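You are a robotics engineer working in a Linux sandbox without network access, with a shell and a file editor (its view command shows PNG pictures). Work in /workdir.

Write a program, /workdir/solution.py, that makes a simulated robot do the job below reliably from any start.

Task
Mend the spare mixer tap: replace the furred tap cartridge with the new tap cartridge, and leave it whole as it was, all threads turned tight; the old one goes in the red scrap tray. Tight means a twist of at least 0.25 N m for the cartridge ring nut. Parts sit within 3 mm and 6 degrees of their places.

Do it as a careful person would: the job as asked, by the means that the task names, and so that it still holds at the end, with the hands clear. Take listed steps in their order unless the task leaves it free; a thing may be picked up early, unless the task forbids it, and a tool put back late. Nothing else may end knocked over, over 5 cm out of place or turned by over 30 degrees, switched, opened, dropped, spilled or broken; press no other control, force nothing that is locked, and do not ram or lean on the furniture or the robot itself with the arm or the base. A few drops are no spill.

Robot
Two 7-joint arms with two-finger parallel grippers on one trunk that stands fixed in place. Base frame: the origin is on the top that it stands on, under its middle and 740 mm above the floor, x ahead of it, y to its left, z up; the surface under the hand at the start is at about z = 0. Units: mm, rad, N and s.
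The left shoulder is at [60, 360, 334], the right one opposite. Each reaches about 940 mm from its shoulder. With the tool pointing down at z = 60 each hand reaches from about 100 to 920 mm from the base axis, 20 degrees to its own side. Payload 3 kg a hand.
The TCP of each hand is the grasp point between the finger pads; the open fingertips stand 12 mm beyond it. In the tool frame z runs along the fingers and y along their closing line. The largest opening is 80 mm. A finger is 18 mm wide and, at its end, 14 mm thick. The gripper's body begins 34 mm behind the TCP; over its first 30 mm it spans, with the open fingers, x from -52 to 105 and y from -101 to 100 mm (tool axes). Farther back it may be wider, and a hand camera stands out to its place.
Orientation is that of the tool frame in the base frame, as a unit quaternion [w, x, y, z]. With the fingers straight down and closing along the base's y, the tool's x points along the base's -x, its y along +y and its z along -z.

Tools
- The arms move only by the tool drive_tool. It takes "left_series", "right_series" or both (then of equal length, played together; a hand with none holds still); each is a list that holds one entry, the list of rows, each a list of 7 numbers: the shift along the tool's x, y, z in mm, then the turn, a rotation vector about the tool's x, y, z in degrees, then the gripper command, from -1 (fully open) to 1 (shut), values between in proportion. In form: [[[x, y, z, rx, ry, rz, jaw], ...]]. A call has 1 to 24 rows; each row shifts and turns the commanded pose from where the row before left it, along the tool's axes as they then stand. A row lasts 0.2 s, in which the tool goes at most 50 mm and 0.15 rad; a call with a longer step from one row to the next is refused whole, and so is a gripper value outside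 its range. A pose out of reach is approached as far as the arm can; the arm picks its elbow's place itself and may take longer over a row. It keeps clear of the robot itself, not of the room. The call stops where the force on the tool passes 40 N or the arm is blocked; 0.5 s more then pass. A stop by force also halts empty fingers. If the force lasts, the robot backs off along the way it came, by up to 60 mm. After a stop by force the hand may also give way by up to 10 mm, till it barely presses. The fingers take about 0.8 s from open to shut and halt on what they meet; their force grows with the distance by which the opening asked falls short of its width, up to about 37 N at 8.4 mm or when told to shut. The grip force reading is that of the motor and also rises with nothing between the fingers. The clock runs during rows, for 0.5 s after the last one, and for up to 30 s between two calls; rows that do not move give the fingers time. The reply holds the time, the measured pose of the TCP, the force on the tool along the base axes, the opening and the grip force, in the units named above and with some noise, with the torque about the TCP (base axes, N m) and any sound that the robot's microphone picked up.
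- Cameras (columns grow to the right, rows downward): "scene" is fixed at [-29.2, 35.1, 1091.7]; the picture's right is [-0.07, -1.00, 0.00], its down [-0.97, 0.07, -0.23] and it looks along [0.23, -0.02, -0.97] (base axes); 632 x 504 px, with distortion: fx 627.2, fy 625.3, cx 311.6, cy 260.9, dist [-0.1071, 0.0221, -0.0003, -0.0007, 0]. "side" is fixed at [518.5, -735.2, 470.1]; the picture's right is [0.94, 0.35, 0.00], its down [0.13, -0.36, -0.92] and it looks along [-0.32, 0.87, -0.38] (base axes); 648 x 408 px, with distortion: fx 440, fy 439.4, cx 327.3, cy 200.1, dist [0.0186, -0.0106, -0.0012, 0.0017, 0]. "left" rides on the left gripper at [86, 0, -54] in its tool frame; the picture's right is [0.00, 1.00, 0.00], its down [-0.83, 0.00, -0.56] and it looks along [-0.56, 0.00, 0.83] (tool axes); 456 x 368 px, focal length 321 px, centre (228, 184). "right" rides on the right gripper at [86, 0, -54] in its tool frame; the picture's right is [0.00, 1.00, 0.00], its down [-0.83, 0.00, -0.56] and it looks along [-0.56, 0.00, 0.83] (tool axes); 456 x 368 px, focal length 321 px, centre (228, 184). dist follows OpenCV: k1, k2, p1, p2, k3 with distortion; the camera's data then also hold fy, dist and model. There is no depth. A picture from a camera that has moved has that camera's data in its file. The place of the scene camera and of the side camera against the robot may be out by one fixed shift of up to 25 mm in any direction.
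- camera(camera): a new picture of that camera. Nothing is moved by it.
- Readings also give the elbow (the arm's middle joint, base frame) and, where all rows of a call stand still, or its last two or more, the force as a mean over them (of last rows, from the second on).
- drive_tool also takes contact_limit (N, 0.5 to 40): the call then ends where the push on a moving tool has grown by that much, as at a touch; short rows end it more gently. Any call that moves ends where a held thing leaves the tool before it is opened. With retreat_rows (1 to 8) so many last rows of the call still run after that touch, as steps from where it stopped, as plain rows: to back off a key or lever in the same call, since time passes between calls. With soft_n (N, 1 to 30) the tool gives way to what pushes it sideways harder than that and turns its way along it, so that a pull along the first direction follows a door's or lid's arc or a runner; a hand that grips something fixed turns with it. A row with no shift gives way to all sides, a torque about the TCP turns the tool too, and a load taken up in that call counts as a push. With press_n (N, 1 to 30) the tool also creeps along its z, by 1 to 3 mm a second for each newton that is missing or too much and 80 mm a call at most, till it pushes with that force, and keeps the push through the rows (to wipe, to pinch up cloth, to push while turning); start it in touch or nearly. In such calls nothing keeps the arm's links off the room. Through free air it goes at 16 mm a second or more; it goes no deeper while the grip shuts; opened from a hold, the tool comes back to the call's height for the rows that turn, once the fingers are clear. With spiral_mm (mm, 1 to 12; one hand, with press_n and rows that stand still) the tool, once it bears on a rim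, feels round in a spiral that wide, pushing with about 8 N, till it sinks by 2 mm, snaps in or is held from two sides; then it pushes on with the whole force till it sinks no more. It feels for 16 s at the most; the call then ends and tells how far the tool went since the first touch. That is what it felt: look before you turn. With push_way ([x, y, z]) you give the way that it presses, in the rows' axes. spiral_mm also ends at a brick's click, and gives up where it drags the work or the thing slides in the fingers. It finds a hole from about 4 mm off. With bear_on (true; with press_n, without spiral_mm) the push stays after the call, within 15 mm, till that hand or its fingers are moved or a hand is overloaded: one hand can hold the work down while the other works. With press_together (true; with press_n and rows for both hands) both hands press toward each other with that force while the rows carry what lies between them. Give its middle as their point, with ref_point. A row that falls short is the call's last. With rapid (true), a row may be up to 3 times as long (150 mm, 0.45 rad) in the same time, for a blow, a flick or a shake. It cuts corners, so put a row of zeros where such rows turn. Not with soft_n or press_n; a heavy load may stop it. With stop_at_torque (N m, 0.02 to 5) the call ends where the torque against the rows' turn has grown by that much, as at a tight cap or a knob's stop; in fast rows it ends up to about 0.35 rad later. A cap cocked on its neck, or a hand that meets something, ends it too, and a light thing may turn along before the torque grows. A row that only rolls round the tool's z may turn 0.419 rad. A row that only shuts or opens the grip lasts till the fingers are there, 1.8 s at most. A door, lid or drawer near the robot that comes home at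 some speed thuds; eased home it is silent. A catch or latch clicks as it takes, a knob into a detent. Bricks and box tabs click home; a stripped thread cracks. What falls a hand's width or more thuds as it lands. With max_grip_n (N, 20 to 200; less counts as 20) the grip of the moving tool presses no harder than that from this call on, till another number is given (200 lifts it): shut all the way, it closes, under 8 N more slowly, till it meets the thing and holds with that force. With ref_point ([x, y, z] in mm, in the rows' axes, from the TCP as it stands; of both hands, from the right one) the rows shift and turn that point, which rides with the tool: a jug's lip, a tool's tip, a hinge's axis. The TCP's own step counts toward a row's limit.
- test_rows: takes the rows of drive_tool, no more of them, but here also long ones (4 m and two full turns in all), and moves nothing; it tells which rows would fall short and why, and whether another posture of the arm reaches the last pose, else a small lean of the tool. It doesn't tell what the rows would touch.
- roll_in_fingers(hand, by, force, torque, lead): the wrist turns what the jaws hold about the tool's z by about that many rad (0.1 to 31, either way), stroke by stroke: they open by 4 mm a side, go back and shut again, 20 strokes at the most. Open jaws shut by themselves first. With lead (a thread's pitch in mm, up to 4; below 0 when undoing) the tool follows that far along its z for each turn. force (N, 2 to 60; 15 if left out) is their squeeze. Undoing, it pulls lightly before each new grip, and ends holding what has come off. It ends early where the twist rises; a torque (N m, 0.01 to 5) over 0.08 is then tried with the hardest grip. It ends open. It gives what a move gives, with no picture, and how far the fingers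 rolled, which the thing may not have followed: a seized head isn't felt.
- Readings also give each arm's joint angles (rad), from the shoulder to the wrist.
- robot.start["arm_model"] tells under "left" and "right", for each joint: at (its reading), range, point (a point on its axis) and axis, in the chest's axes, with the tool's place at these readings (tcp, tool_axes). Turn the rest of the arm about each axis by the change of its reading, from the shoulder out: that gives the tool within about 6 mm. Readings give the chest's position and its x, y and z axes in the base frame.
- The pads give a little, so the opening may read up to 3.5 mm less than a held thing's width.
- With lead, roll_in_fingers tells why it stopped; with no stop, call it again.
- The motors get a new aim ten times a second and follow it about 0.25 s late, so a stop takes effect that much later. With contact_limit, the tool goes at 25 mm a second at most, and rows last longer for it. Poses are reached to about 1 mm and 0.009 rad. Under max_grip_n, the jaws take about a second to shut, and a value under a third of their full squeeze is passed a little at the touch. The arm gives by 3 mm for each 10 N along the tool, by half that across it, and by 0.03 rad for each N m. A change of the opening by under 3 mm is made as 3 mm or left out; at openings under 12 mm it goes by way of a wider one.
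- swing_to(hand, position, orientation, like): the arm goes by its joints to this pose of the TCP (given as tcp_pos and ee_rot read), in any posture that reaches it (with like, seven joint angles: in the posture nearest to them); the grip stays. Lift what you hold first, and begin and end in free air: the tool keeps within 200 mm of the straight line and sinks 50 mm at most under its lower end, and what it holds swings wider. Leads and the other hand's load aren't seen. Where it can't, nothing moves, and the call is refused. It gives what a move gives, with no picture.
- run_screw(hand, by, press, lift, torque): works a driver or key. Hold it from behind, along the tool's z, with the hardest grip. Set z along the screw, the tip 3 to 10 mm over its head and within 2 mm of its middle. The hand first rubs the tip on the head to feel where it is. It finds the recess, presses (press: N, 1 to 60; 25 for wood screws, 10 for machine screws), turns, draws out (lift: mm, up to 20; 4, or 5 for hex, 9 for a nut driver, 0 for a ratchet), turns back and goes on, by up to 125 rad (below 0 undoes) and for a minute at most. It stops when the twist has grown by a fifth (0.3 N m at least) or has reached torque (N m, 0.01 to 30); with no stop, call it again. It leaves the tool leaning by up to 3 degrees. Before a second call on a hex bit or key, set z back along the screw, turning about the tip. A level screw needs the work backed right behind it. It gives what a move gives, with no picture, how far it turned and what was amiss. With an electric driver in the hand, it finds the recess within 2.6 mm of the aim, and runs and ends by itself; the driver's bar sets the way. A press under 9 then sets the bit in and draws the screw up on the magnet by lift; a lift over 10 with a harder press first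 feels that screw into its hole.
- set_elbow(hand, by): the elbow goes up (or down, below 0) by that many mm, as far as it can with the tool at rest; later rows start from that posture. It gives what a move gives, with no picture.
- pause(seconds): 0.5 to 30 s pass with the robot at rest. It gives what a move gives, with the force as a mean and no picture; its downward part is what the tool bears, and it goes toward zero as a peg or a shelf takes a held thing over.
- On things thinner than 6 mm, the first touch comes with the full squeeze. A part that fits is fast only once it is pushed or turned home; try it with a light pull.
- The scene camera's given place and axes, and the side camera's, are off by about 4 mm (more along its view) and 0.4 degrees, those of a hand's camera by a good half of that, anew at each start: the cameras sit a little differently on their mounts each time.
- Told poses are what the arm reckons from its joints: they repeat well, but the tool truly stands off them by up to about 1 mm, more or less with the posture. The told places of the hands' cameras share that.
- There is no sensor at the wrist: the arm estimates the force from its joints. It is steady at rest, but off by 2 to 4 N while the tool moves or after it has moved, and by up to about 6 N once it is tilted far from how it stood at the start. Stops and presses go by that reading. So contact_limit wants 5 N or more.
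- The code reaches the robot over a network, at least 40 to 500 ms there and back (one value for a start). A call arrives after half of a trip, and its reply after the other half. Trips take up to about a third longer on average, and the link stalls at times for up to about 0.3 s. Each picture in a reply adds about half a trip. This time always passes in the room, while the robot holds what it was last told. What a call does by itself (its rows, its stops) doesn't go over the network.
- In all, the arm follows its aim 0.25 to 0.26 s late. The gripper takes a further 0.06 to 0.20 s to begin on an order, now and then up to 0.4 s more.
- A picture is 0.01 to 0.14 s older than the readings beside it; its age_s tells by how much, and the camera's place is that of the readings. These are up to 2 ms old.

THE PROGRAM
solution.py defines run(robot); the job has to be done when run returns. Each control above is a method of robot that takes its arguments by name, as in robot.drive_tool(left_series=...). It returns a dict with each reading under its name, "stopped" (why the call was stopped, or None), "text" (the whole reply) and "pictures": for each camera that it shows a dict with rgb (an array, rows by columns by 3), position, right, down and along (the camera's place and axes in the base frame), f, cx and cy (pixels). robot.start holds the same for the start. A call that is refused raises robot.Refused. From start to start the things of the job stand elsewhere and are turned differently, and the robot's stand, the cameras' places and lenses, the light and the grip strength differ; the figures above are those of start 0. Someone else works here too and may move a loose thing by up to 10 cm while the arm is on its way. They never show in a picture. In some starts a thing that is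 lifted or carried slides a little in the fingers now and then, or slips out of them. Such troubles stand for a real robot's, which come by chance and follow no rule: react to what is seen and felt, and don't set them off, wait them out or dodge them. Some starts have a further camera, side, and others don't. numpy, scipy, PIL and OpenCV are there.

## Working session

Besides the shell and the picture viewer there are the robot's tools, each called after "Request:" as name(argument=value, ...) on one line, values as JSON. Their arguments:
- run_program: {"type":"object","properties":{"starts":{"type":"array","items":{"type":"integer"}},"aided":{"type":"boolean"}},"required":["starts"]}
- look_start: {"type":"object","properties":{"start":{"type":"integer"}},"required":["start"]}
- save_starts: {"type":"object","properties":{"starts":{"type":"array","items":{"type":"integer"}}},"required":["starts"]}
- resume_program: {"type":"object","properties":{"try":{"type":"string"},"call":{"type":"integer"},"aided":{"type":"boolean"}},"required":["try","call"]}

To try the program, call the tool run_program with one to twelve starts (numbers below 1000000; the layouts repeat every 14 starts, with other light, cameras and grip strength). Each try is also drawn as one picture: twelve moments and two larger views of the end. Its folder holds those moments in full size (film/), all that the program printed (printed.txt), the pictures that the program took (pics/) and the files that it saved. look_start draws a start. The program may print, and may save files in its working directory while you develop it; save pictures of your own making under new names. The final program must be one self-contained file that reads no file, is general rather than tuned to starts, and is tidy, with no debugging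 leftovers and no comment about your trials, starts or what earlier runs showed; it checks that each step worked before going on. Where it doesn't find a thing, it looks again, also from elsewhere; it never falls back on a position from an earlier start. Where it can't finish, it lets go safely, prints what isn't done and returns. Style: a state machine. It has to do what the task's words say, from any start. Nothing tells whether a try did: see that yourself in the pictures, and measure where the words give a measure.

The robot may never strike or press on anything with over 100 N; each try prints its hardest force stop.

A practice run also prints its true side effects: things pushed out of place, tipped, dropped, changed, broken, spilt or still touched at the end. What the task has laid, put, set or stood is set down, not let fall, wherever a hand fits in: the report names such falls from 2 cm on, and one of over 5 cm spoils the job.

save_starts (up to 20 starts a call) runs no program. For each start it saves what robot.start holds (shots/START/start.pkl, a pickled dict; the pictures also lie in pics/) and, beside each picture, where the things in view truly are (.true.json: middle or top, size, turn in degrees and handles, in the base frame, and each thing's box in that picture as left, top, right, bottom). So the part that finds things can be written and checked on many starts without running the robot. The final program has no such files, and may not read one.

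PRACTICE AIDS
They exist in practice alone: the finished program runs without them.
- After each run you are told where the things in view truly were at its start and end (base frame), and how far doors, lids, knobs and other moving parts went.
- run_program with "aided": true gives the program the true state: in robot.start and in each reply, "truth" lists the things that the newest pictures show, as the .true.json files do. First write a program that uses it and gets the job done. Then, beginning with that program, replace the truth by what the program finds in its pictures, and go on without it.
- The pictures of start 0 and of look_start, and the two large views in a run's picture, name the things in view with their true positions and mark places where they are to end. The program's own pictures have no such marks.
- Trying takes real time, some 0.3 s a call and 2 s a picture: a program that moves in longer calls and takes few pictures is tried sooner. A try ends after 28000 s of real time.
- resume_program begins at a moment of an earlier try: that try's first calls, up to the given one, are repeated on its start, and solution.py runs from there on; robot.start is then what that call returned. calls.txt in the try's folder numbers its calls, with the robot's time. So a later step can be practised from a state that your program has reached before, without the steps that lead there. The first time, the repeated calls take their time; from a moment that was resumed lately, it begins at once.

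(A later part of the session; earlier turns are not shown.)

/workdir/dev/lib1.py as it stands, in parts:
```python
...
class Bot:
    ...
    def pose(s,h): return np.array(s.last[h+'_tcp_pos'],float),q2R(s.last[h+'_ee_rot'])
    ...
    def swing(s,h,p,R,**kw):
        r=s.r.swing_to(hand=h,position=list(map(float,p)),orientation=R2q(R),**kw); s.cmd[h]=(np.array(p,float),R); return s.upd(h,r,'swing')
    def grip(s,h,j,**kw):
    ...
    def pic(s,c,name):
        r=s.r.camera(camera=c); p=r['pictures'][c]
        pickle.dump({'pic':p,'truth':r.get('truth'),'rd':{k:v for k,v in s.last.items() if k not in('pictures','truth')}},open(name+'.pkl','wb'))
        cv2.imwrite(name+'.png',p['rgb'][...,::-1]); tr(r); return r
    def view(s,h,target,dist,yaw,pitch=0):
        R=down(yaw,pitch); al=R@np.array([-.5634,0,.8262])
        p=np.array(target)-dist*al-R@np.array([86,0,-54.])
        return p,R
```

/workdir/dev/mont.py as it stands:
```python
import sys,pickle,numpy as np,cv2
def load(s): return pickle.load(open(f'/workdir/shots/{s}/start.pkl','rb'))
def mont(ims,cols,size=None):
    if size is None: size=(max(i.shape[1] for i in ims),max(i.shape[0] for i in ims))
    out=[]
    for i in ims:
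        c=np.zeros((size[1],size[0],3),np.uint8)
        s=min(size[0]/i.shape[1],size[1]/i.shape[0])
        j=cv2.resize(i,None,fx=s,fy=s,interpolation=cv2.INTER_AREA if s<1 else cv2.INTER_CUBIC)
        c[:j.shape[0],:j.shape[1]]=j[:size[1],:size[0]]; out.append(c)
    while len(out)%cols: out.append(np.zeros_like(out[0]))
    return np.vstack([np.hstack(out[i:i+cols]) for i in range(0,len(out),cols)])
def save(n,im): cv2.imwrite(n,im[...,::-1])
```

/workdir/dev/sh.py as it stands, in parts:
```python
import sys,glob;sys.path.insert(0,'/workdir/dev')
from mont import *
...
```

```bash
mkdir -p /workdir/dev/src; cd /workdir; cat > dev/t0.py <<'E'
import sys,json; sys.path.insert(0,'/workdir/dev')
from mont import *
import numpy as np
def proj(p,X):
    d=X-p['position']; z=d@p['along']; x=d@p['right']/z; y=d@p['down']/z
    k=p.get('dist',[0]*5); r2=x*x+y*y; g=1+k[0]*r2+k[1]*r2**2+k[4]*r2**3
    u=x*g+2*k[2]*x*y+k[3]*(r2+2*x*x); v=y*g+k[2]*(r2+2*y*y)+2*k[3]*x*y
    return u*p['f']+p['cx'], v*p.get('fy',p['f'])+p['cy']
ims=[]
for s in range(54):
    st=load(s); p=st['pictures']['scene']; T=json.load(open(f'/workdir/shots/{s}/pics/000_scene.true.json'))['things']
    T={t['name']:t for t in T}
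    c=T['cartridge ring nut']['centre'] if 'cartridge ring nut' in T else None
    if s>=14: print(s,c and c[:2],T.get('new tap cartridge',{}).get('centre'),T.get('scrap dish',{}).get('top'),T.get('leaflet',{}).get('centre'),int(p['f']),np.round(p['dist'][:2],2))
    xs,ys=np.meshgrid(np.arange(-110,110,1.3),np.arange(-110,110,1.3),indexing='ij')
    X=np.dstack([c[0]-xs,c[1]-ys,xs*0+8]); u,v=proj(p,X)
    im=cv2.remap(p['rgb'],u.astype('f4'),v.astype('f4'),cv2.INTER_CUBIC); cv2.putText(im,str(s),(2,14),0,.5,(255,255,0)); cv2.circle(im,(85,85),2,(255,0,0),-1); ims.append(im)
save('/workdir/dev/m2.png',mont(ims,11))
E
python3 dev/t0.py | awk 'NR%3==1'
```

```text
14 [260.0, 240.0] [171.0, -5.0, 34.0] [255.0, -260.0, 4.0] [572.0, 45.0, 133.0] 627 [-0.11  0.02]
17 [210.0, 290.0] [148.0, 132.0, 34.0] [205.0, -210.0, 4.0] [515.0, 194.0, 133.0] 627 [-0.11  0.02]
20 [260.0, 140.0] [193.0, -54.0, 34.0] [255.0, -360.0, 4.0] [564.0, 36.0, 133.0] 586 [-0.11  0.02]
23 [260.0, 140.0] [385.0, 228.0, 34.0] [185.0, -42.0, 4.0] [619.0, 42.0, 133.0] 520 [-0.11  0.02]
26 [210.0, 290.0] [206.0, 60.0, 34.0] [205.0, -210.0, 4.0] [552.0, 187.0, 133.0] 531 [-0.11  0.02]
29 [354.0, 339.0] [250.0, 476.0, 34.0] [162.0, 190.0, 4.0] [380.0, 26.0, 133.0] 627 [-0.11  0.02]
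32 [210.0, 290.0] [216.0, 175.0, 34.0] [205.0, -210.0, 4.0] [576.0, 159.0, 133.0] 345 [-0.11  0.02]
35 [260.0, 140.0] [103.0, 79.0, 34.0] [255.0, -360.0, 4.0] [553.0, -47.0, 133.0] 439 [-0.11  0.02]
38 [260.0, 240.0] [190.0, 71.0, 34.0] [255.0, -260.0, 4.0] [551.0, 40.0, 133.0] 591 [-0.11  0.02]
41 [210.0, 240.0] [131.0, 57.0, 34.0] [205.0, -260.0, 4.0] [552.0, 52.0, 133.0] 627 [-0.11  0.02]
44 [210.0, 290.0] [336.0, 303.0, 34.0] [205.0, -210.0, 4.0] [547.0, 103.0, 133.0] 627 [-0.11  0.02]
47 [260.0, 240.0] [127.0, 31.0, 34.0] [255.0, -260.0, 4.0] [632.0, 128.0, 133.0] 527 [-0.11  0.02]
50 [260.0, 240.0] [138.0, 120.0, 34.0] [255.0, -260.0, 4.0] [560.0, 53.0, 133.0] 544 [-0.11  0.02]
53 [354.0, 339.0] [280.0, 215.0, 34.0] [158.0, 157.0, 4.0] [417.0, 32.0, 133.0] 627 [-0.11  0.02]
```

View /workdir/dev/m2.png

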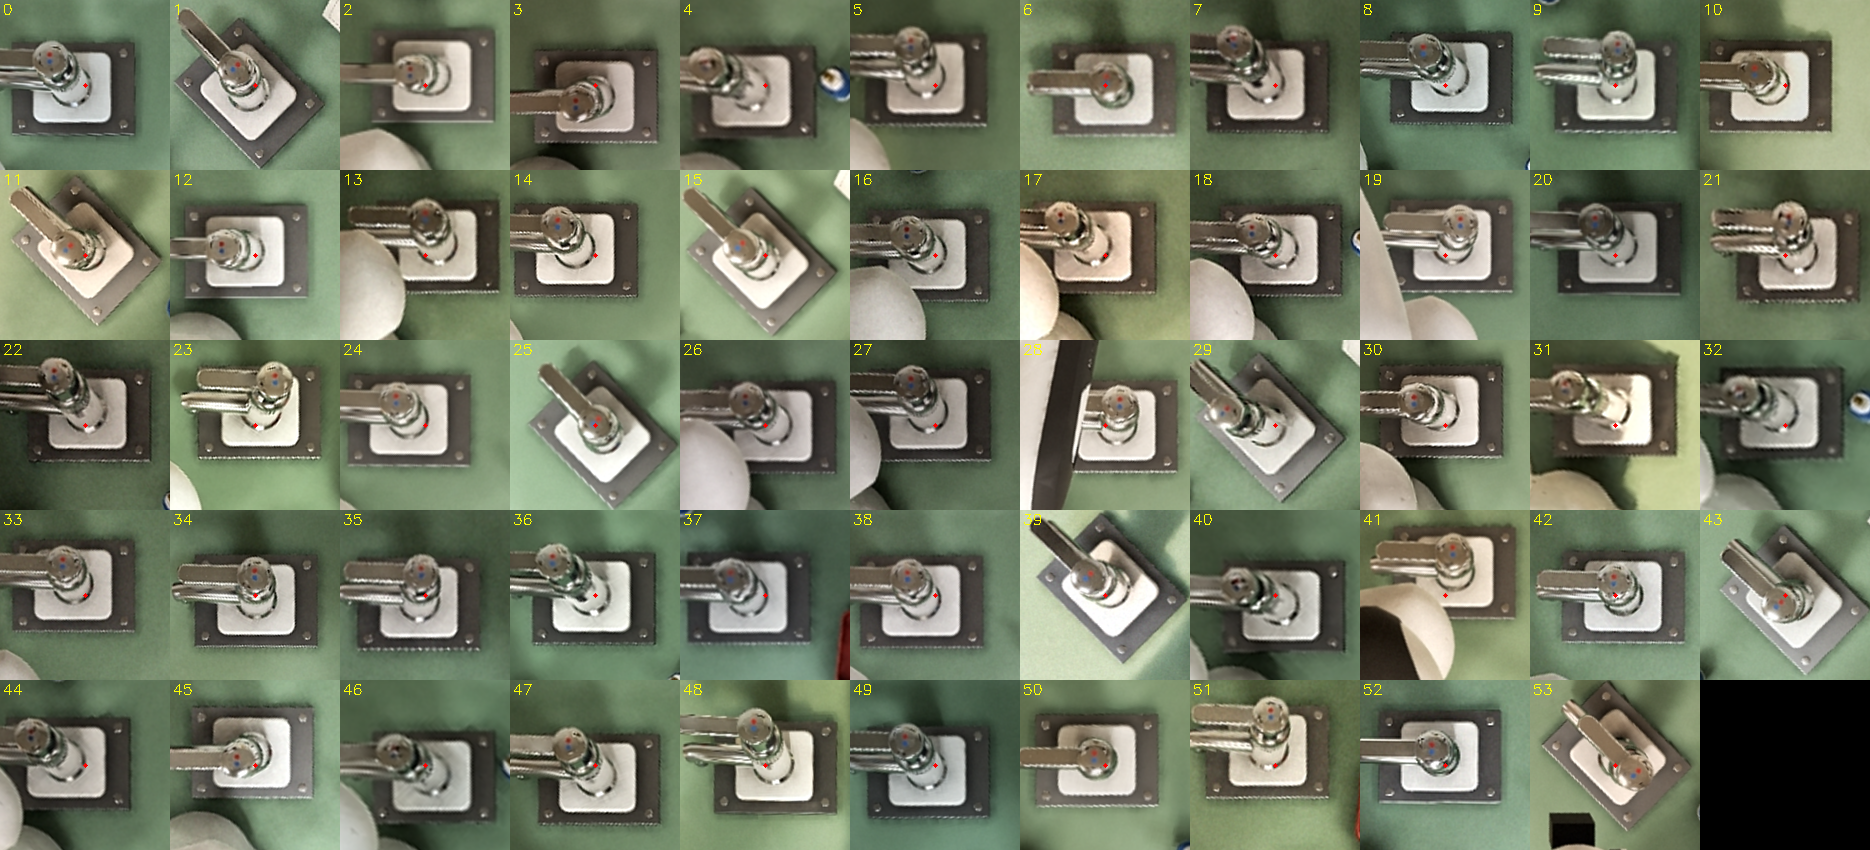

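```bash
cd /workdir; cat > dev/t1.py <<'E'
exec(open('/workdir/dev/t0.py').read().split('ims=[]')[0])
ims=[]
for s in (0,4,10,17,22,23,31,37,39,41,46,49):
    st=load(s); p=st['pictures']['scene']
    xs,ys=np.meshgrid(np.arange(700,-60,-3.),np.arange(650,-550,-3.),indexing='ij')
    X=np.dstack([xs,ys,xs*0]); u,v=proj(p,X)
    im=cv2.remap(p['rgb'],u.astype('f4'),v.astype('f4'),cv2.INTER_LINEAR)
    L=np.log(cv2.GaussianBlur(im.astype('f4'),(0,0),.7)+12); g=L[...,1]-.65*L[...,0]-.35*L[...,2]
    m=cv2.applyColorMap(np.clip((g+.1)/.5*255,0,255).astype('u1'),cv2.COLORMAP_TURBO)[...,::-1]
    cv2.putText(im,str(s),(2,14),0,.5,(255,255,0)); ims+= [im,m]
save('/workdir/dev/m2.png',mont(ims,4+0,(400,254))[:,:]) 
E
python3 dev/t1.py
```

```text
(no output)
```

View /workdir/dev/m2.png

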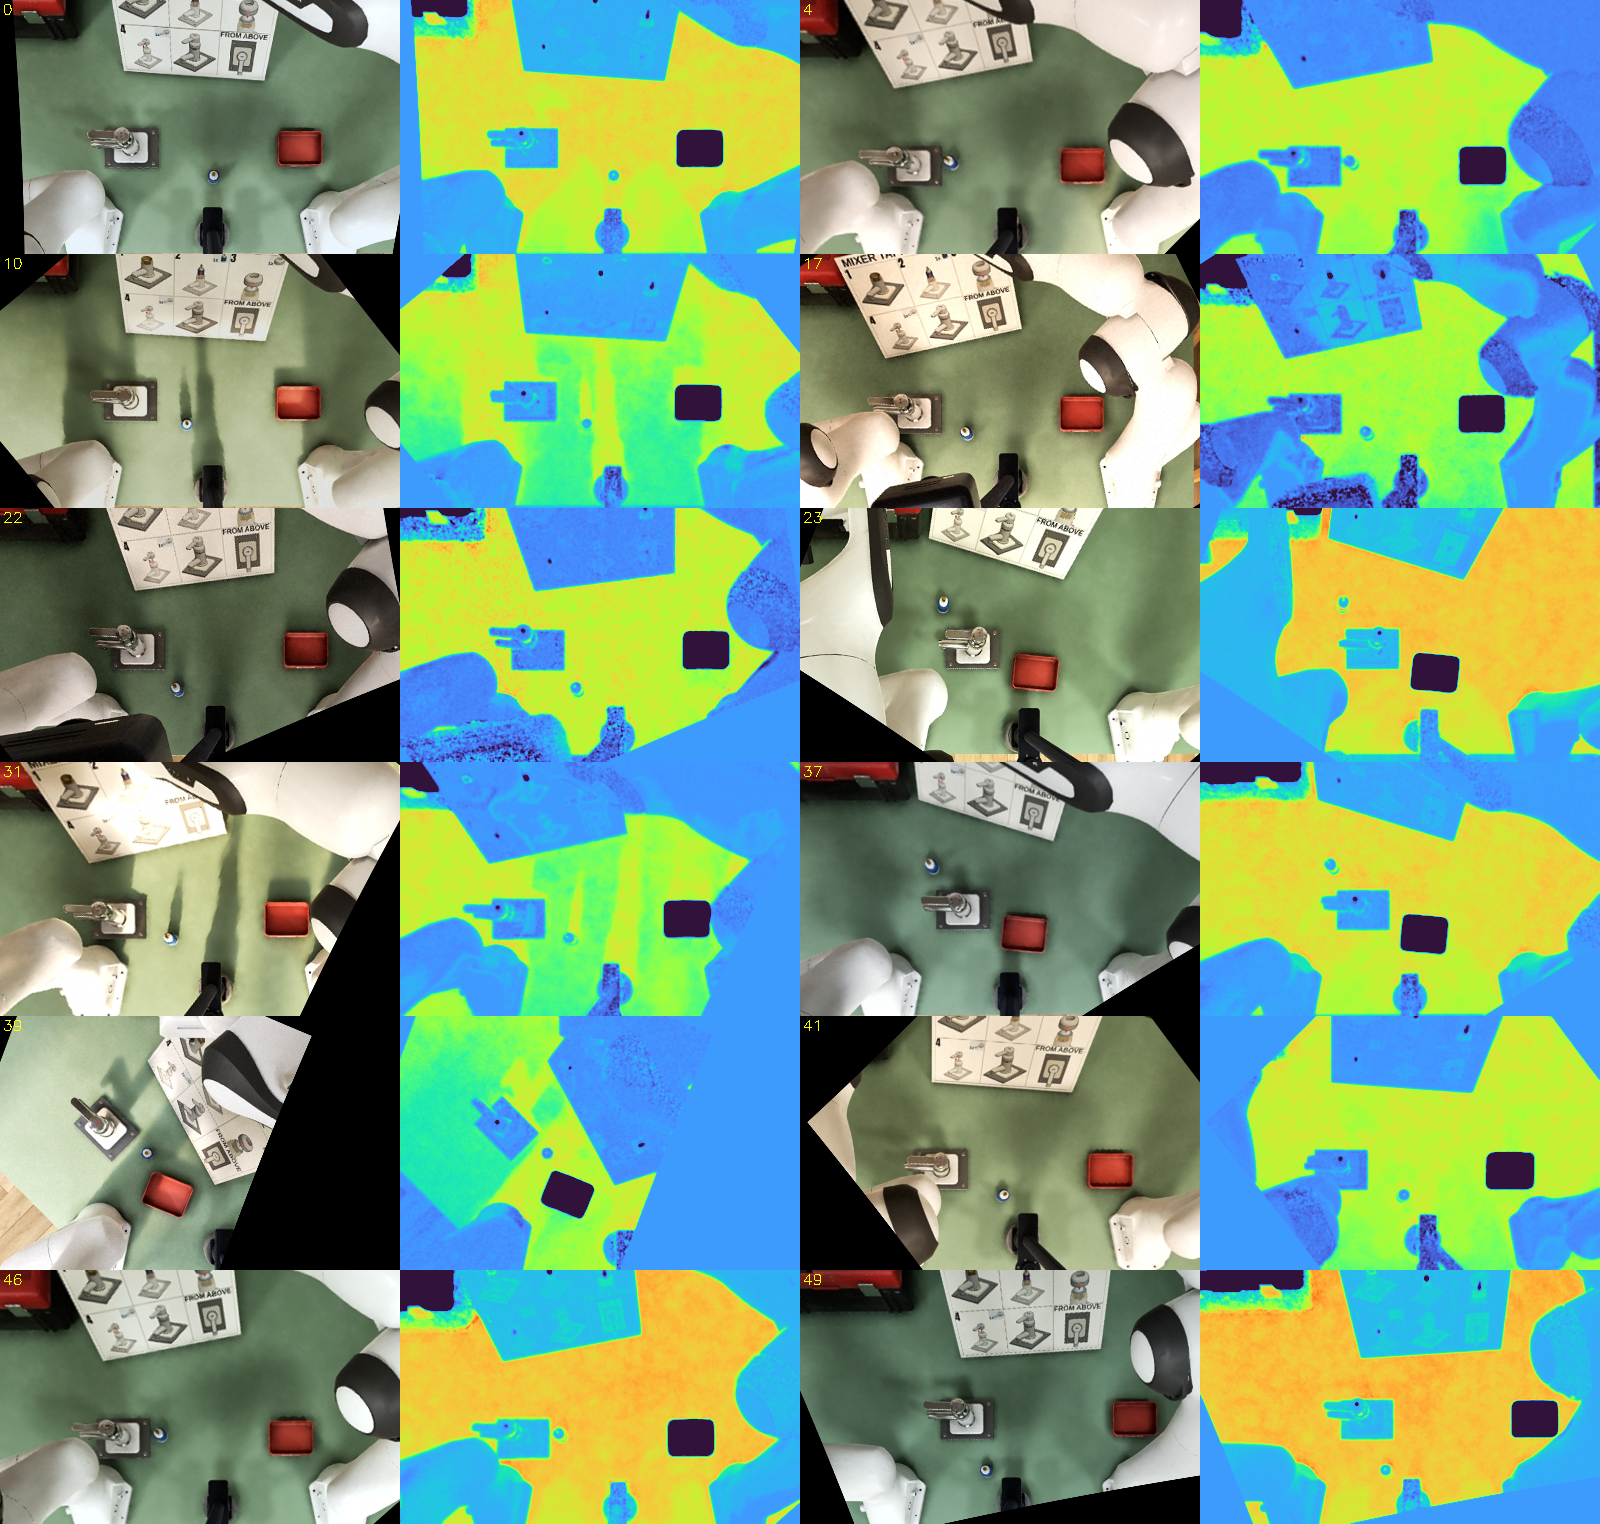

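```bash
cd /workdir/dev/src; cat > a_head.py <<'E'
"""Mend the spare mixer tap: change its cartridge and put the old one in the scrap tray.

The job is a state machine (class Job, at the end). Lengths are in mm and angles in degrees. A
hand's pose is the array [x, y, z, yaw, pitch]: yaw is the way its camera faces, and pitch swings
the fingertips from straight down toward that way, so the closing line always stays level.
"""
from functools import cached_property
from itertools import product

import cv2
import numpy as np
from scipy import ndimage, optimize
from scipy.spatial.transform import Rotation

UP = np.array([0.0, 0.0, 1.0])


class Trouble(Exception):
    """A step did not work out; the state machine may try it again."""


class Dropped(Trouble):
    """The held part has left the fingers."""


class Stuck(Exception):
    """The job cannot be finished."""


# ---------------------------------------------------------------------------------- geometry

def wrap(angle):
    return (angle + 180.0) % 360.0 - 180.0


def unit(vector):
    return vector / np.linalg.norm(vector, axis=-1, keepdims=True)


def level(angle):
    """The level unit vector that points at this angle from the base's x axis."""
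    angle = np.radians(angle)
    return np.stack([np.cos(angle), np.sin(angle), 0.0 * angle], axis=-1)


def bearing(vector):
    return np.degrees(np.arctan2(vector[..., 1], vector[..., 0]))


def point(place, z):
    return np.array([place[0], place[1], z], float)


def pose_at(place, z, yaw, pitch=0.0):
    return np.array([place[0], place[1], z, yaw, pitch], float)


def tool_axes(pose):
    """The tool's x, y and z axes, as columns, for one pose or an array of them."""
    ahead, pitch = level(pose[..., 3]), np.radians(pose[..., 4:5])
    x = -np.cos(pitch) * ahead - np.sin(pitch) * UP
    z = np.sin(pitch) * ahead - np.cos(pitch) * UP
    return np.stack([x, np.cross(z, x), z], axis=-1)


def raised(pose, height):
    return pose + [0, 0, height, 0, 0]


def backed_off(pose, distance):
    """The pose moved back along its own fingers."""
    return pose - np.r_[distance * tool_axes(pose)[:, 2], 0, 0]


def distance_to_segment(points, a, b):
    along = np.clip((points - a) @ (b - a) / max((b - a) @ (b - a), 1e-9), 0, 1)
    return np.linalg.norm(points - a - along[..., None] * (b - a), axis=-1)


E
cat > b_view.py <<'E'
# ---------------------------------------------------------------------------------- pictures

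class View:
    """One picture with the camera that took it."""

    def __init__(self, picture):
        self.rgb = np.ascontiguousarray(picture["rgb"][..., :3])
        self.told_origin = np.array(picture["position"], float)
        self.told_axes = unit(np.array([picture[k] for k in ("right", "down", "along")], float))
        self.focal = np.array([picture["f"], picture.get("fy", picture["f"])], float)
        self.centre = np.array([picture["cx"], picture["cy"]], float) - 0.5
        self.lens = np.array(picture.get("dist", np.zeros(5)), float)
        self.origin, self.axes = self.told_origin, self.told_axes

    def correct(self, mount):
        """Apply the error of the camera's mount: a shift and a turn, in the camera's own axes."""
        self.origin = self.told_origin + mount[:3] @ self.told_axes
        self.axes = Rotation.from_rotvec(np.radians(mount[3:])).as_matrix() @ self.told_axes
        return self

    def project(self, points):
        """The pixels of these points; far outside the picture for those that it cannot show."""
        local = (points - self.origin) @ self.axes.T
        flat = local[..., :2] / np.maximum(local[..., 2:], 1e-3)
        square = np.minimum((flat ** 2).sum(axis=-1, keepdims=True), 2.0)
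        return flat * (1 + self.lens[0] * square + self.lens[1] * square ** 2) * self.focal + self.centre

    def on_level(self, pixels, z):
        """The points at height z that these pixels show."""
        seen = flat = (np.asarray(pixels, float) - self.centre) / self.focal
        for _ in range(5):
            square = (flat ** 2).sum(axis=-1, keepdims=True)
            flat = seen / (1 + self.lens[0] * square + self.lens[1] * square ** 2)
        rays = flat @ self.axes[:2] + self.axes[2]
        return self.origin + rays * (z - self.origin[2]) / np.minimum(rays[..., 2:], -1e-3)

    def from_above(self, image, points):
        """An image of this view, redrawn on a grid of points; zero where it shows nothing."""
        pixels = np.clip(self.project(points), -10, 5000).astype(np.float32)
        return cv2.remap(image.astype(np.float32), pixels, None, cv2.INTER_LINEAR)

    @cached_property
    def logs(self):
        return np.log(cv2.GaussianBlur(self.rgb.astype(np.float32), (0, 0), 0.7) + 12)

    @cached_property
    def blue(self):
        r, g, b = cv2.split(self.logs)
        return (b - g > 0.12) & (b - r > 0.4)

    @cached_property
    def red(self):
        r, g, b = cv2.split(self.logs)
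        return (r - g > 0.45) & (g - b < 0.6 * (r - g))

    @cached_property
    def table(self):
        r, g, b = cv2.split(self.logs)
        green = g - 0.65 * r - 0.35 * b
        likely = (green > 0.05) & (g > r) & ~self.blue
        typical = np.median(green[likely]) if likely.any() else 1.0
        return likely & (green > 0.5 * typical)


def blobs(mask):
    """The connected patches of a mask, each as an array of (column, row) pairs."""
    labels, _ = ndimage.label(mask, np.ones((3, 3)))
    return [np.argwhere(labels[box] == n + 1)[:, ::-1] + [box[1].start, box[0].start]
            for n, box in enumerate(ndimage.find_objects(labels))]


def disc(radius):
    return cv2.getStructuringElement(cv2.MORPH_ELLIPSE, (2 * round(radius) + 1,) * 2)


E
cat > c_survey.py <<'E'
# ------------------------------------------------------------------------- the table from afar

CELL = 4.0
GRID = np.dstack([*np.meshgrid(np.arange(-100, 900, CELL), np.arange(-850, 850, CELL), indexing="ij"),
                  np.zeros((250, 425))])
PLATE, PLINTH, TRAY = (80, 60), (50, 42), (65, 50)       # half lengths and half widths
TRAY_FLOOR, TRAY_RIM = 4.0, 25.0


def spot_tap(view):
    """The middle of the tap's dark plate with the white plinth on it, or None."""
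    points = GRID + 10 * UP
    table = view.from_above(view.table, points)
    grey = view.from_above(~view.table & ~view.red, points)
    light = view.from_above(view.logs.mean(axis=2), points)
    x, y = np.meshgrid(*[np.arange(-32, 33) * CELL] * 2, indexing="ij")
    best = np.zeros(table.shape)
    for angle in range(0, 180, 10):
        cos, sin, _ = level(angle)

        def box(half, margin):
            return (abs(x * cos + y * sin) < half[0] + margin) & (abs(y * cos - x * sin) < half[1] + margin)

        def mean(image, area):
            return cv2.filter2D(image, -1, (area / area.sum()).astype(np.float32))

        contrast = mean(light, box(PLINTH, -3) & ~box(PLINTH, -14)) - mean(light, box(PLATE, -3) & ~box(PLINTH, 4))
        score = mean(grey, box(PLATE, -3)) ** 3 * mean(table, box(PLATE, 18) & ~box(PLATE, 6))
        best = np.maximum(best, score * np.clip(contrast / 0.3, 0, 1))
    return GRID[np.unravel_index(best.argmax(), best.shape)] if best.max() > 0.3 else None


def spot_tray(view):
    """The tray's middle, the way its long side runs, and whether all of it shows; or None."""
    points = GRID + 0.8 * TRAY_RIM * UP
    table = view.from_above(view.table, points) > 0.5
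    found = []
    for cells in blobs(view.from_above(view.red, points) > 0.5):
        outline = GRID[cells[:, 1], cells[:, 0], :2].astype(np.float32)
        middle, size, angle = cv2.minAreaRect(outline)
        patch = np.zeros(table.shape, np.uint8)
        cv2.fillConvexPoly(patch, cv2.convexHull(cells.astype(np.int32)), 1)
        border = cv2.dilate(patch, disc(4)) > cv2.dilate(patch, disc(2))
        misfit = abs(max(size) - 2 * TRAY[0]) + abs(min(size) - 2 * TRAY[1])
        if min(size) > 40 and max(size) < 175 and table[border].mean() > 0.4:
            found.append((misfit, point(middle, 0), angle + 90 * (size[1] > size[0])))
    if not found:
        return None
    misfit, middle, angle = min(found, key=lambda item: item[0])
    return middle, angle, misfit < 25


def spot_blue(view):
    """Where the blue body of the new cartridge shows, or None."""
    points = GRID + 22 * UP
    blue, table = view.from_above(view.blue, points), view.from_above(view.table, points)
    around = cv2.filter2D(table, -1, disc(12) / disc(12).sum())
    amount = cv2.filter2D(blue, -1, disc(6).astype(np.float32)) * CELL ** 2
    score = cv2.GaussianBlur(amount * (around > 0.3), (0, 0), 2)
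    return GRID[np.unravel_index(score.argmax(), score.shape)] if score.max() > 150 else None


E
cd /workdir; cat > dev/t2.py <<'E'
import sys,json,time; sys.path.insert(0,'/workdir/dev')
from mont import *
for f in ('a_head','b_view','c_survey'): exec(open(f'/workdir/dev/src/{f}.py').read())
np.set_printoptions(precision=0,suppress=True)
t0=time.time()
for s in range(54):
    st=load(s); T=json.load(open(f'/workdir/shots/{s}/pics/000_scene.true.json'))['things']; T={t['name']:t for t in T}
    v=View(st['pictures']['scene'])
    a=spot_tap(v); b=spot_tray(v); c=spot_blue(v)
    e=lambda p,n,k='centre': None if p is None else (p[:2]-T[n][k][:2] if n in T else ('?',p))
    print(s,e(a,'cartridge ring nut'),e(b and b[0],'scrap dish','top'),b and (round(wrap(2*(b[1]-T['scrap dish']['yaw']))/2),b[2]),e(c,'new tap cartridge'))
print(time.time()-t0)
E
python3 dev/t2.py | paste - - | column -t -s$'\t'
```

```text
bash: column: command not found
```

```bash
cd /workdir; python3 dev/t2.py | sed 's/np.True_/T/; s/np.False_/F/; s/True/T/' | paste - - - 
```

```text
0 [-8. 14.] [-5. 18.] (0, T) [-11.  19.]	1 [-10.   7.] [-9.  7.] (1, T) [-14.   2.]	2 [10. -8.] [13. -8.] (0, T) [  4. -17.]
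3 [-14.   0.] [-13.  -2.] (0, T) None	4 [-10.  12.] [-5. 12.] (0, T) [-12.   7.]	5 [ 4. 10.] [ 9. 16.] (0, T) [-3. 15.]
6 [ -8. -10.] [ -5. -12.] (0, T) None	7 [-4.  6.] [-3. 14.] (0, T) [-7.  3.]	8 [  8. -10.] [ 7. -2.] (0, T) [  6. -10.]
9 [-4. -2.] [-2. -1.] (0, T) [-9. -6.]	10 [-4. 18.] [-5. 22.] (0, T) None	11 [ 6. -1.] [11. -3.] (1, T) None
12 [ 2. 12.] [ 7. 14.] (0, T) [ 2. 14.]	13 [ 10. -18.] [ 11. -18.] (0, T) [  5. -15.]	14 [ 4. 22.] [ 5. 24.] (0, T) [ 1. 27.]
15 [-10.   3.] [-5.  6.] (0, T) [-10.  -6.]	16 [-2.  8.] [ 1. 10.] (0, T) [-8.  7.]	17 [10. 12.] [11. 16.] (0, T) [ 4. 10.]
18 [ 6. -8.] [ 9. -4.] (0, T) [ 0. -9.]	19 [ 12. -10.] [13. -6.] (0, T) [ 8. -1.]	20 [ 8. -6.] [ 9. -4.] (0, T) [ 3. -4.]
21 [  0. -18.] [  1. -16.] (0, T) [-11. -17.]	22 [12. -6.] [13. -4.] (0, T) [ 10. -10.]	23 [16. -6.] [17. -6.] (1, T) [11. -6.]
24 [ 4. 22.] [ 3. 26.] (0, T) [-2. 23.]	25 [-14. -13.] [-10. -10.] (0, T) [-16.  -5.]	26 [ -2. -12.] [ -1. -12.] (0, T) [-10. -14.]
27 [10.  6.] [15.  8.] (0, T) [5. 9.]	28 [ -4. -14.] [ -1. -12.] (0, T) [ -7. -10.]	29 [-2.  7.] [1. 6.] (0, T) [-2. -2.]
30 [18.  4.] [17.  6.] (0, T) [12. -1.]	31 [22.  0.] [23.  0.] (0, T) None	32 [14.  4.] [17.  4.] (0, T) [12. -1.]
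33 [ 8. 14.] [11. 16.] (0, T) [ 4. 19.]	34 [-8. -2.] [-7.  0.] (0, T) [-13.   4.]	35 [-12.  10.] [-13.  12.] (0, T) [-15.  15.]
36 [-4. -2.] [-3.  4.] (0, T) [-6. -2.]	37 [-4. 18.] [-1. 20.] (2, T) [-9. 18.]	38 [-12.  18.] [-7. 16.] (0, T) [-14.  19.]
39 [10. -9.] [ 11. -10.] (1, T) [ 8. -9.]	40 [-14. -12.] [-13.  -8.] (0, T) [-22. -14.]	41 [ 30. -14.] [ 27. -10.] (0, T) [21. -3.]
42 [ -4. -10.] [-5. -8.] (0, T) [-7. -6.]	43 [ -6. -13.] [ -2. -13.] (1, T) [ -2. -18.]	44 [ 2. 20.] [ 3. 20.] (0, T) [-4. 15.]
45 [18.  4.] [17. 12.] (0, T) [20.  6.]	46 [-18. -12.] [-11. -12.] (0, T) [-20. -17.]	47 [-20.  -6.] [-19.   2.] (0, T) [-19.  -5.]
48 [ -4. -14.] [ -7. -12.] (0, T) [ -9. -12.]	49 [-12.   6.] [-5. 12.] (0, T) [-11.   7.]	50 [ 4. 14.] [11. 14.] (0, T) [10. 18.]
51 [16. 10.] [18.  9.] (0, T) [ 7. 10.]	52 [8. 6.] [13. 10.] (0, T) [10.  7.]	53 [14. -1.] [15.  1.] (0, T) [16.  7.]
32.73676562309265		
```

```bash
cd /workdir; cat > dev/t3.py <<'E'
import sys,json,time; sys.path.insert(0,'/workdir/dev')
from mont import *
for f in ('a_head','b_view','c_survey'): exec(open(f'/workdir/dev/src/{f}.py').read())
np.set_printoptions(precision=0,suppress=True)
ims=[];o=[]
for s in range(54):
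    st=load(s); T=json.load(open(f'/workdir/shots/{s}/pics/000_scene.true.json'))['things']; T={t['name']:t for t in T}
    v=View(st['pictures']['scene']); c=np.array(T['new tap cartridge']['centre'])
    r,g,b=cv2.split(v.logs)
    soft=np.clip(np.minimum((b-g+0.0)/0.2,(b-r-0.1)/0.3),0,1)
    P=GRID+22*UP
    blue,table=v.from_above(soft,P),v.from_above(v.table,P)
    around = cv2.filter2D(table, -1, disc(12) / disc(12).sum())
    amount = cv2.filter2D(blue, -1, disc(6).astype(np.float32)) * CELL ** 2
    score = cv2.GaussianBlur(amount * (around > 0.45), (0, 0), 2)
    near=np.linalg.norm(GRID[...,:2]-c[:2],axis=2)<70
    o.append(f'{s}:{score[near].max():.0f}/{score[~near].max():.0f}')
    if s in(3,6,10,11,31,0):
        u=v.project(c).astype(int); ims.append(cv2.resize(v.rgb[u[1]-25:u[1]+25,u[0]-25:u[0]+25],None,fx=4,fy=4,interpolation=0))
print(*o); save('dev/m2.png',mont(ims,6))
E
python3 dev/t3.py
```

```text
0:423/326 1:458/186 2:270/16 3:268/1 4:439/59 5:270/1 6:186/0 7:412/3 8:461/395 9:523/79 10:195/4 11:223/0 12:323/139 13:308/4 14:340/23 15:342/1 16:466/161 17:320/1 18:407/40 19:430/106 20:378/47 21:293/2 22:459/8 23:521/1 24:315/39 25:318/2 26:428/198 27:423/24 28:350/1 29:526/74 30:405/12 31:238/2 32:479/281 33:363/67 34:444/144 35:377/125 36:484/325 37:616/571 38:407/340 39:410/190 40:414/238 41:266/3 42:387/189 43:397/103 44:527/194 45:350/250 46:444/249 47:396/77 48:430/9 49:442/434 50:286/23 51:483/2 52:423/558 53:411/1
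```

View /workdir/dev/m2.png

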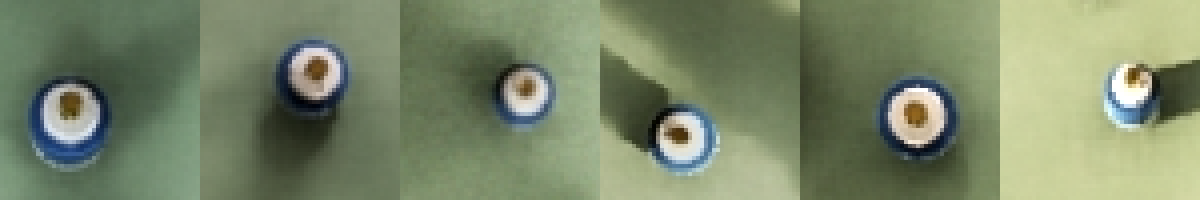

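```bash
cd /workdir; python3 - <<'E'
import re
f='dev/src/b_view.py'; s=open(f).read()
a=s.index('    @cached_property\n    def logs'); b=s.index('def blobs')
s=s[:a]+'''    @cached_property
    def logs(self):
        """Log red, green and blue, with the colour cast taken out by the table's known green."""
        logs = np.log(cv2.GaussianBlur(self.rgb.astype(np.float32), (0, 0), 0.7) + 12)
        tint = logs - logs[..., 1:2]
        green = (tint[..., 0] < -0.02) & (tint[..., 2] < -0.05) & (tint @ [0.65, 0, 0.35] < -0.09)
        if green.mean() > 0.05:
            logs -= np.clip(np.median(tint[green], axis=0) - TABLE_TINT, -0.15, 0.15).astype(np.float32)
        return logs

    @cached_property
    def blue(self):
        r, g, b = cv2.split(self.logs)
        return np.clip(np.minimum((b - g) / 0.2, (b - r - 0.12) / 0.3), 0, 1)

    @cached_property
    def red(self):
        r, g, b = cv2.split(self.logs)
        return (r - g > 0.45) & (g - b < 0.6 * (r - g))

    @cached_property
    def table(self):
        r, g, b = cv2.split(self.logs)
        return (g - 0.65 * r - 0.35 * b > 0.1) & (g > r + 0.02) & (g > b)


'''+s[b:]
s=s.replace('class View:','TABLE_TINT = np.array([-0.19, 0.0, -0.26])       # log red, green and blue less log green\n\n\nclass View:')
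open(f,'w').write(s)
E
cat > dev/t3.py <<'E'
import sys,json,time; sys.path.insert(0,'/workdir/dev')
from mont import *
for f in ('a_head','b_view','c_survey'): exec(open(f'/workdir/dev/src/{f}.py').read())
np.set_printoptions(precision=2,suppress=True)
o=[];tt=[];ims=[]
for s in range(54):
    st=load(s); T=json.load(open(f'/workdir/shots/{s}/pics/000_scene.true.json'))['things']; T={t['name']:t for t in T}
    v=View(st['pictures']['scene']); c=np.array(T['new tap cartridge']['centre'])
    P=GRID+22*UP
    blue,table=v.from_above(v.blue,P),v.from_above(v.table,P)
    around = cv2.filter2D(table, -1, disc(12) / disc(12).sum())
    amount = cv2.filter2D(blue, -1, disc(6).astype(np.float32)) * CELL ** 2
    score = cv2.GaussianBlur(amount * (around > 0.45), (0, 0), 2)
    near=np.linalg.norm(GRID[...,:2]-c[:2],axis=2)<70
    o.append(f'{s}:{score[near].max():.0f}/{score[~near].max():.0f}')
    L=np.log(v.rgb+12.); tt.append(np.median((L-L[...,1:2])[v.table],axis=0))
    if s in (10,17,22,31,37,39,49,52,8,0,36,38): ims.append((v.from_above(v.table,GRID)[::-1,::-1,None]*[0,160,0]+blue[::-1,::-1,None]*[0,0,255]).astype('u1'))
print(*o); print(np.percentile(tt,[0,10,50,90,100],axis=0)); save('dev/m2.png',mont(ims,4))
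E
python3 dev/t3.py
```

```text
0:371/110 1:419/119 2:281/112 3:291/65 4:466/144 5:345/9 6:198/23 7:439/31 8:405/140 9:518/38 10:319/64 11:314/101 12:295/117 13:443/159 14:370/85 15:344/12 16:460/163 17:458/186 18:409/79 19:420/158 20:340/24 21:343/8 22:495/54 23:586/5 24:320/102 25:289/2 26:376/129 27:420/33 28:378/62 29:468/39 30:419/65 31:347/131 32:429/160 33:367/103 34:418/114 35:317/35 36:448/119 37:464/159 38:341/187 39:345/158 40:370/139 41:365/59 42:342/94 43:312/35 44:499/150 45:268/139 46:406/145 47:401/87 48:473/107 49:345/71 50:309/105 51:593/34 52:331/338 53:450/23
[[-0.24  0.   -0.33]
 [-0.2   0.   -0.3 ]
 [-0.14  0.   -0.25]
 [-0.09  0.   -0.2 ]
 [-0.04  0.   -0.16]]
```

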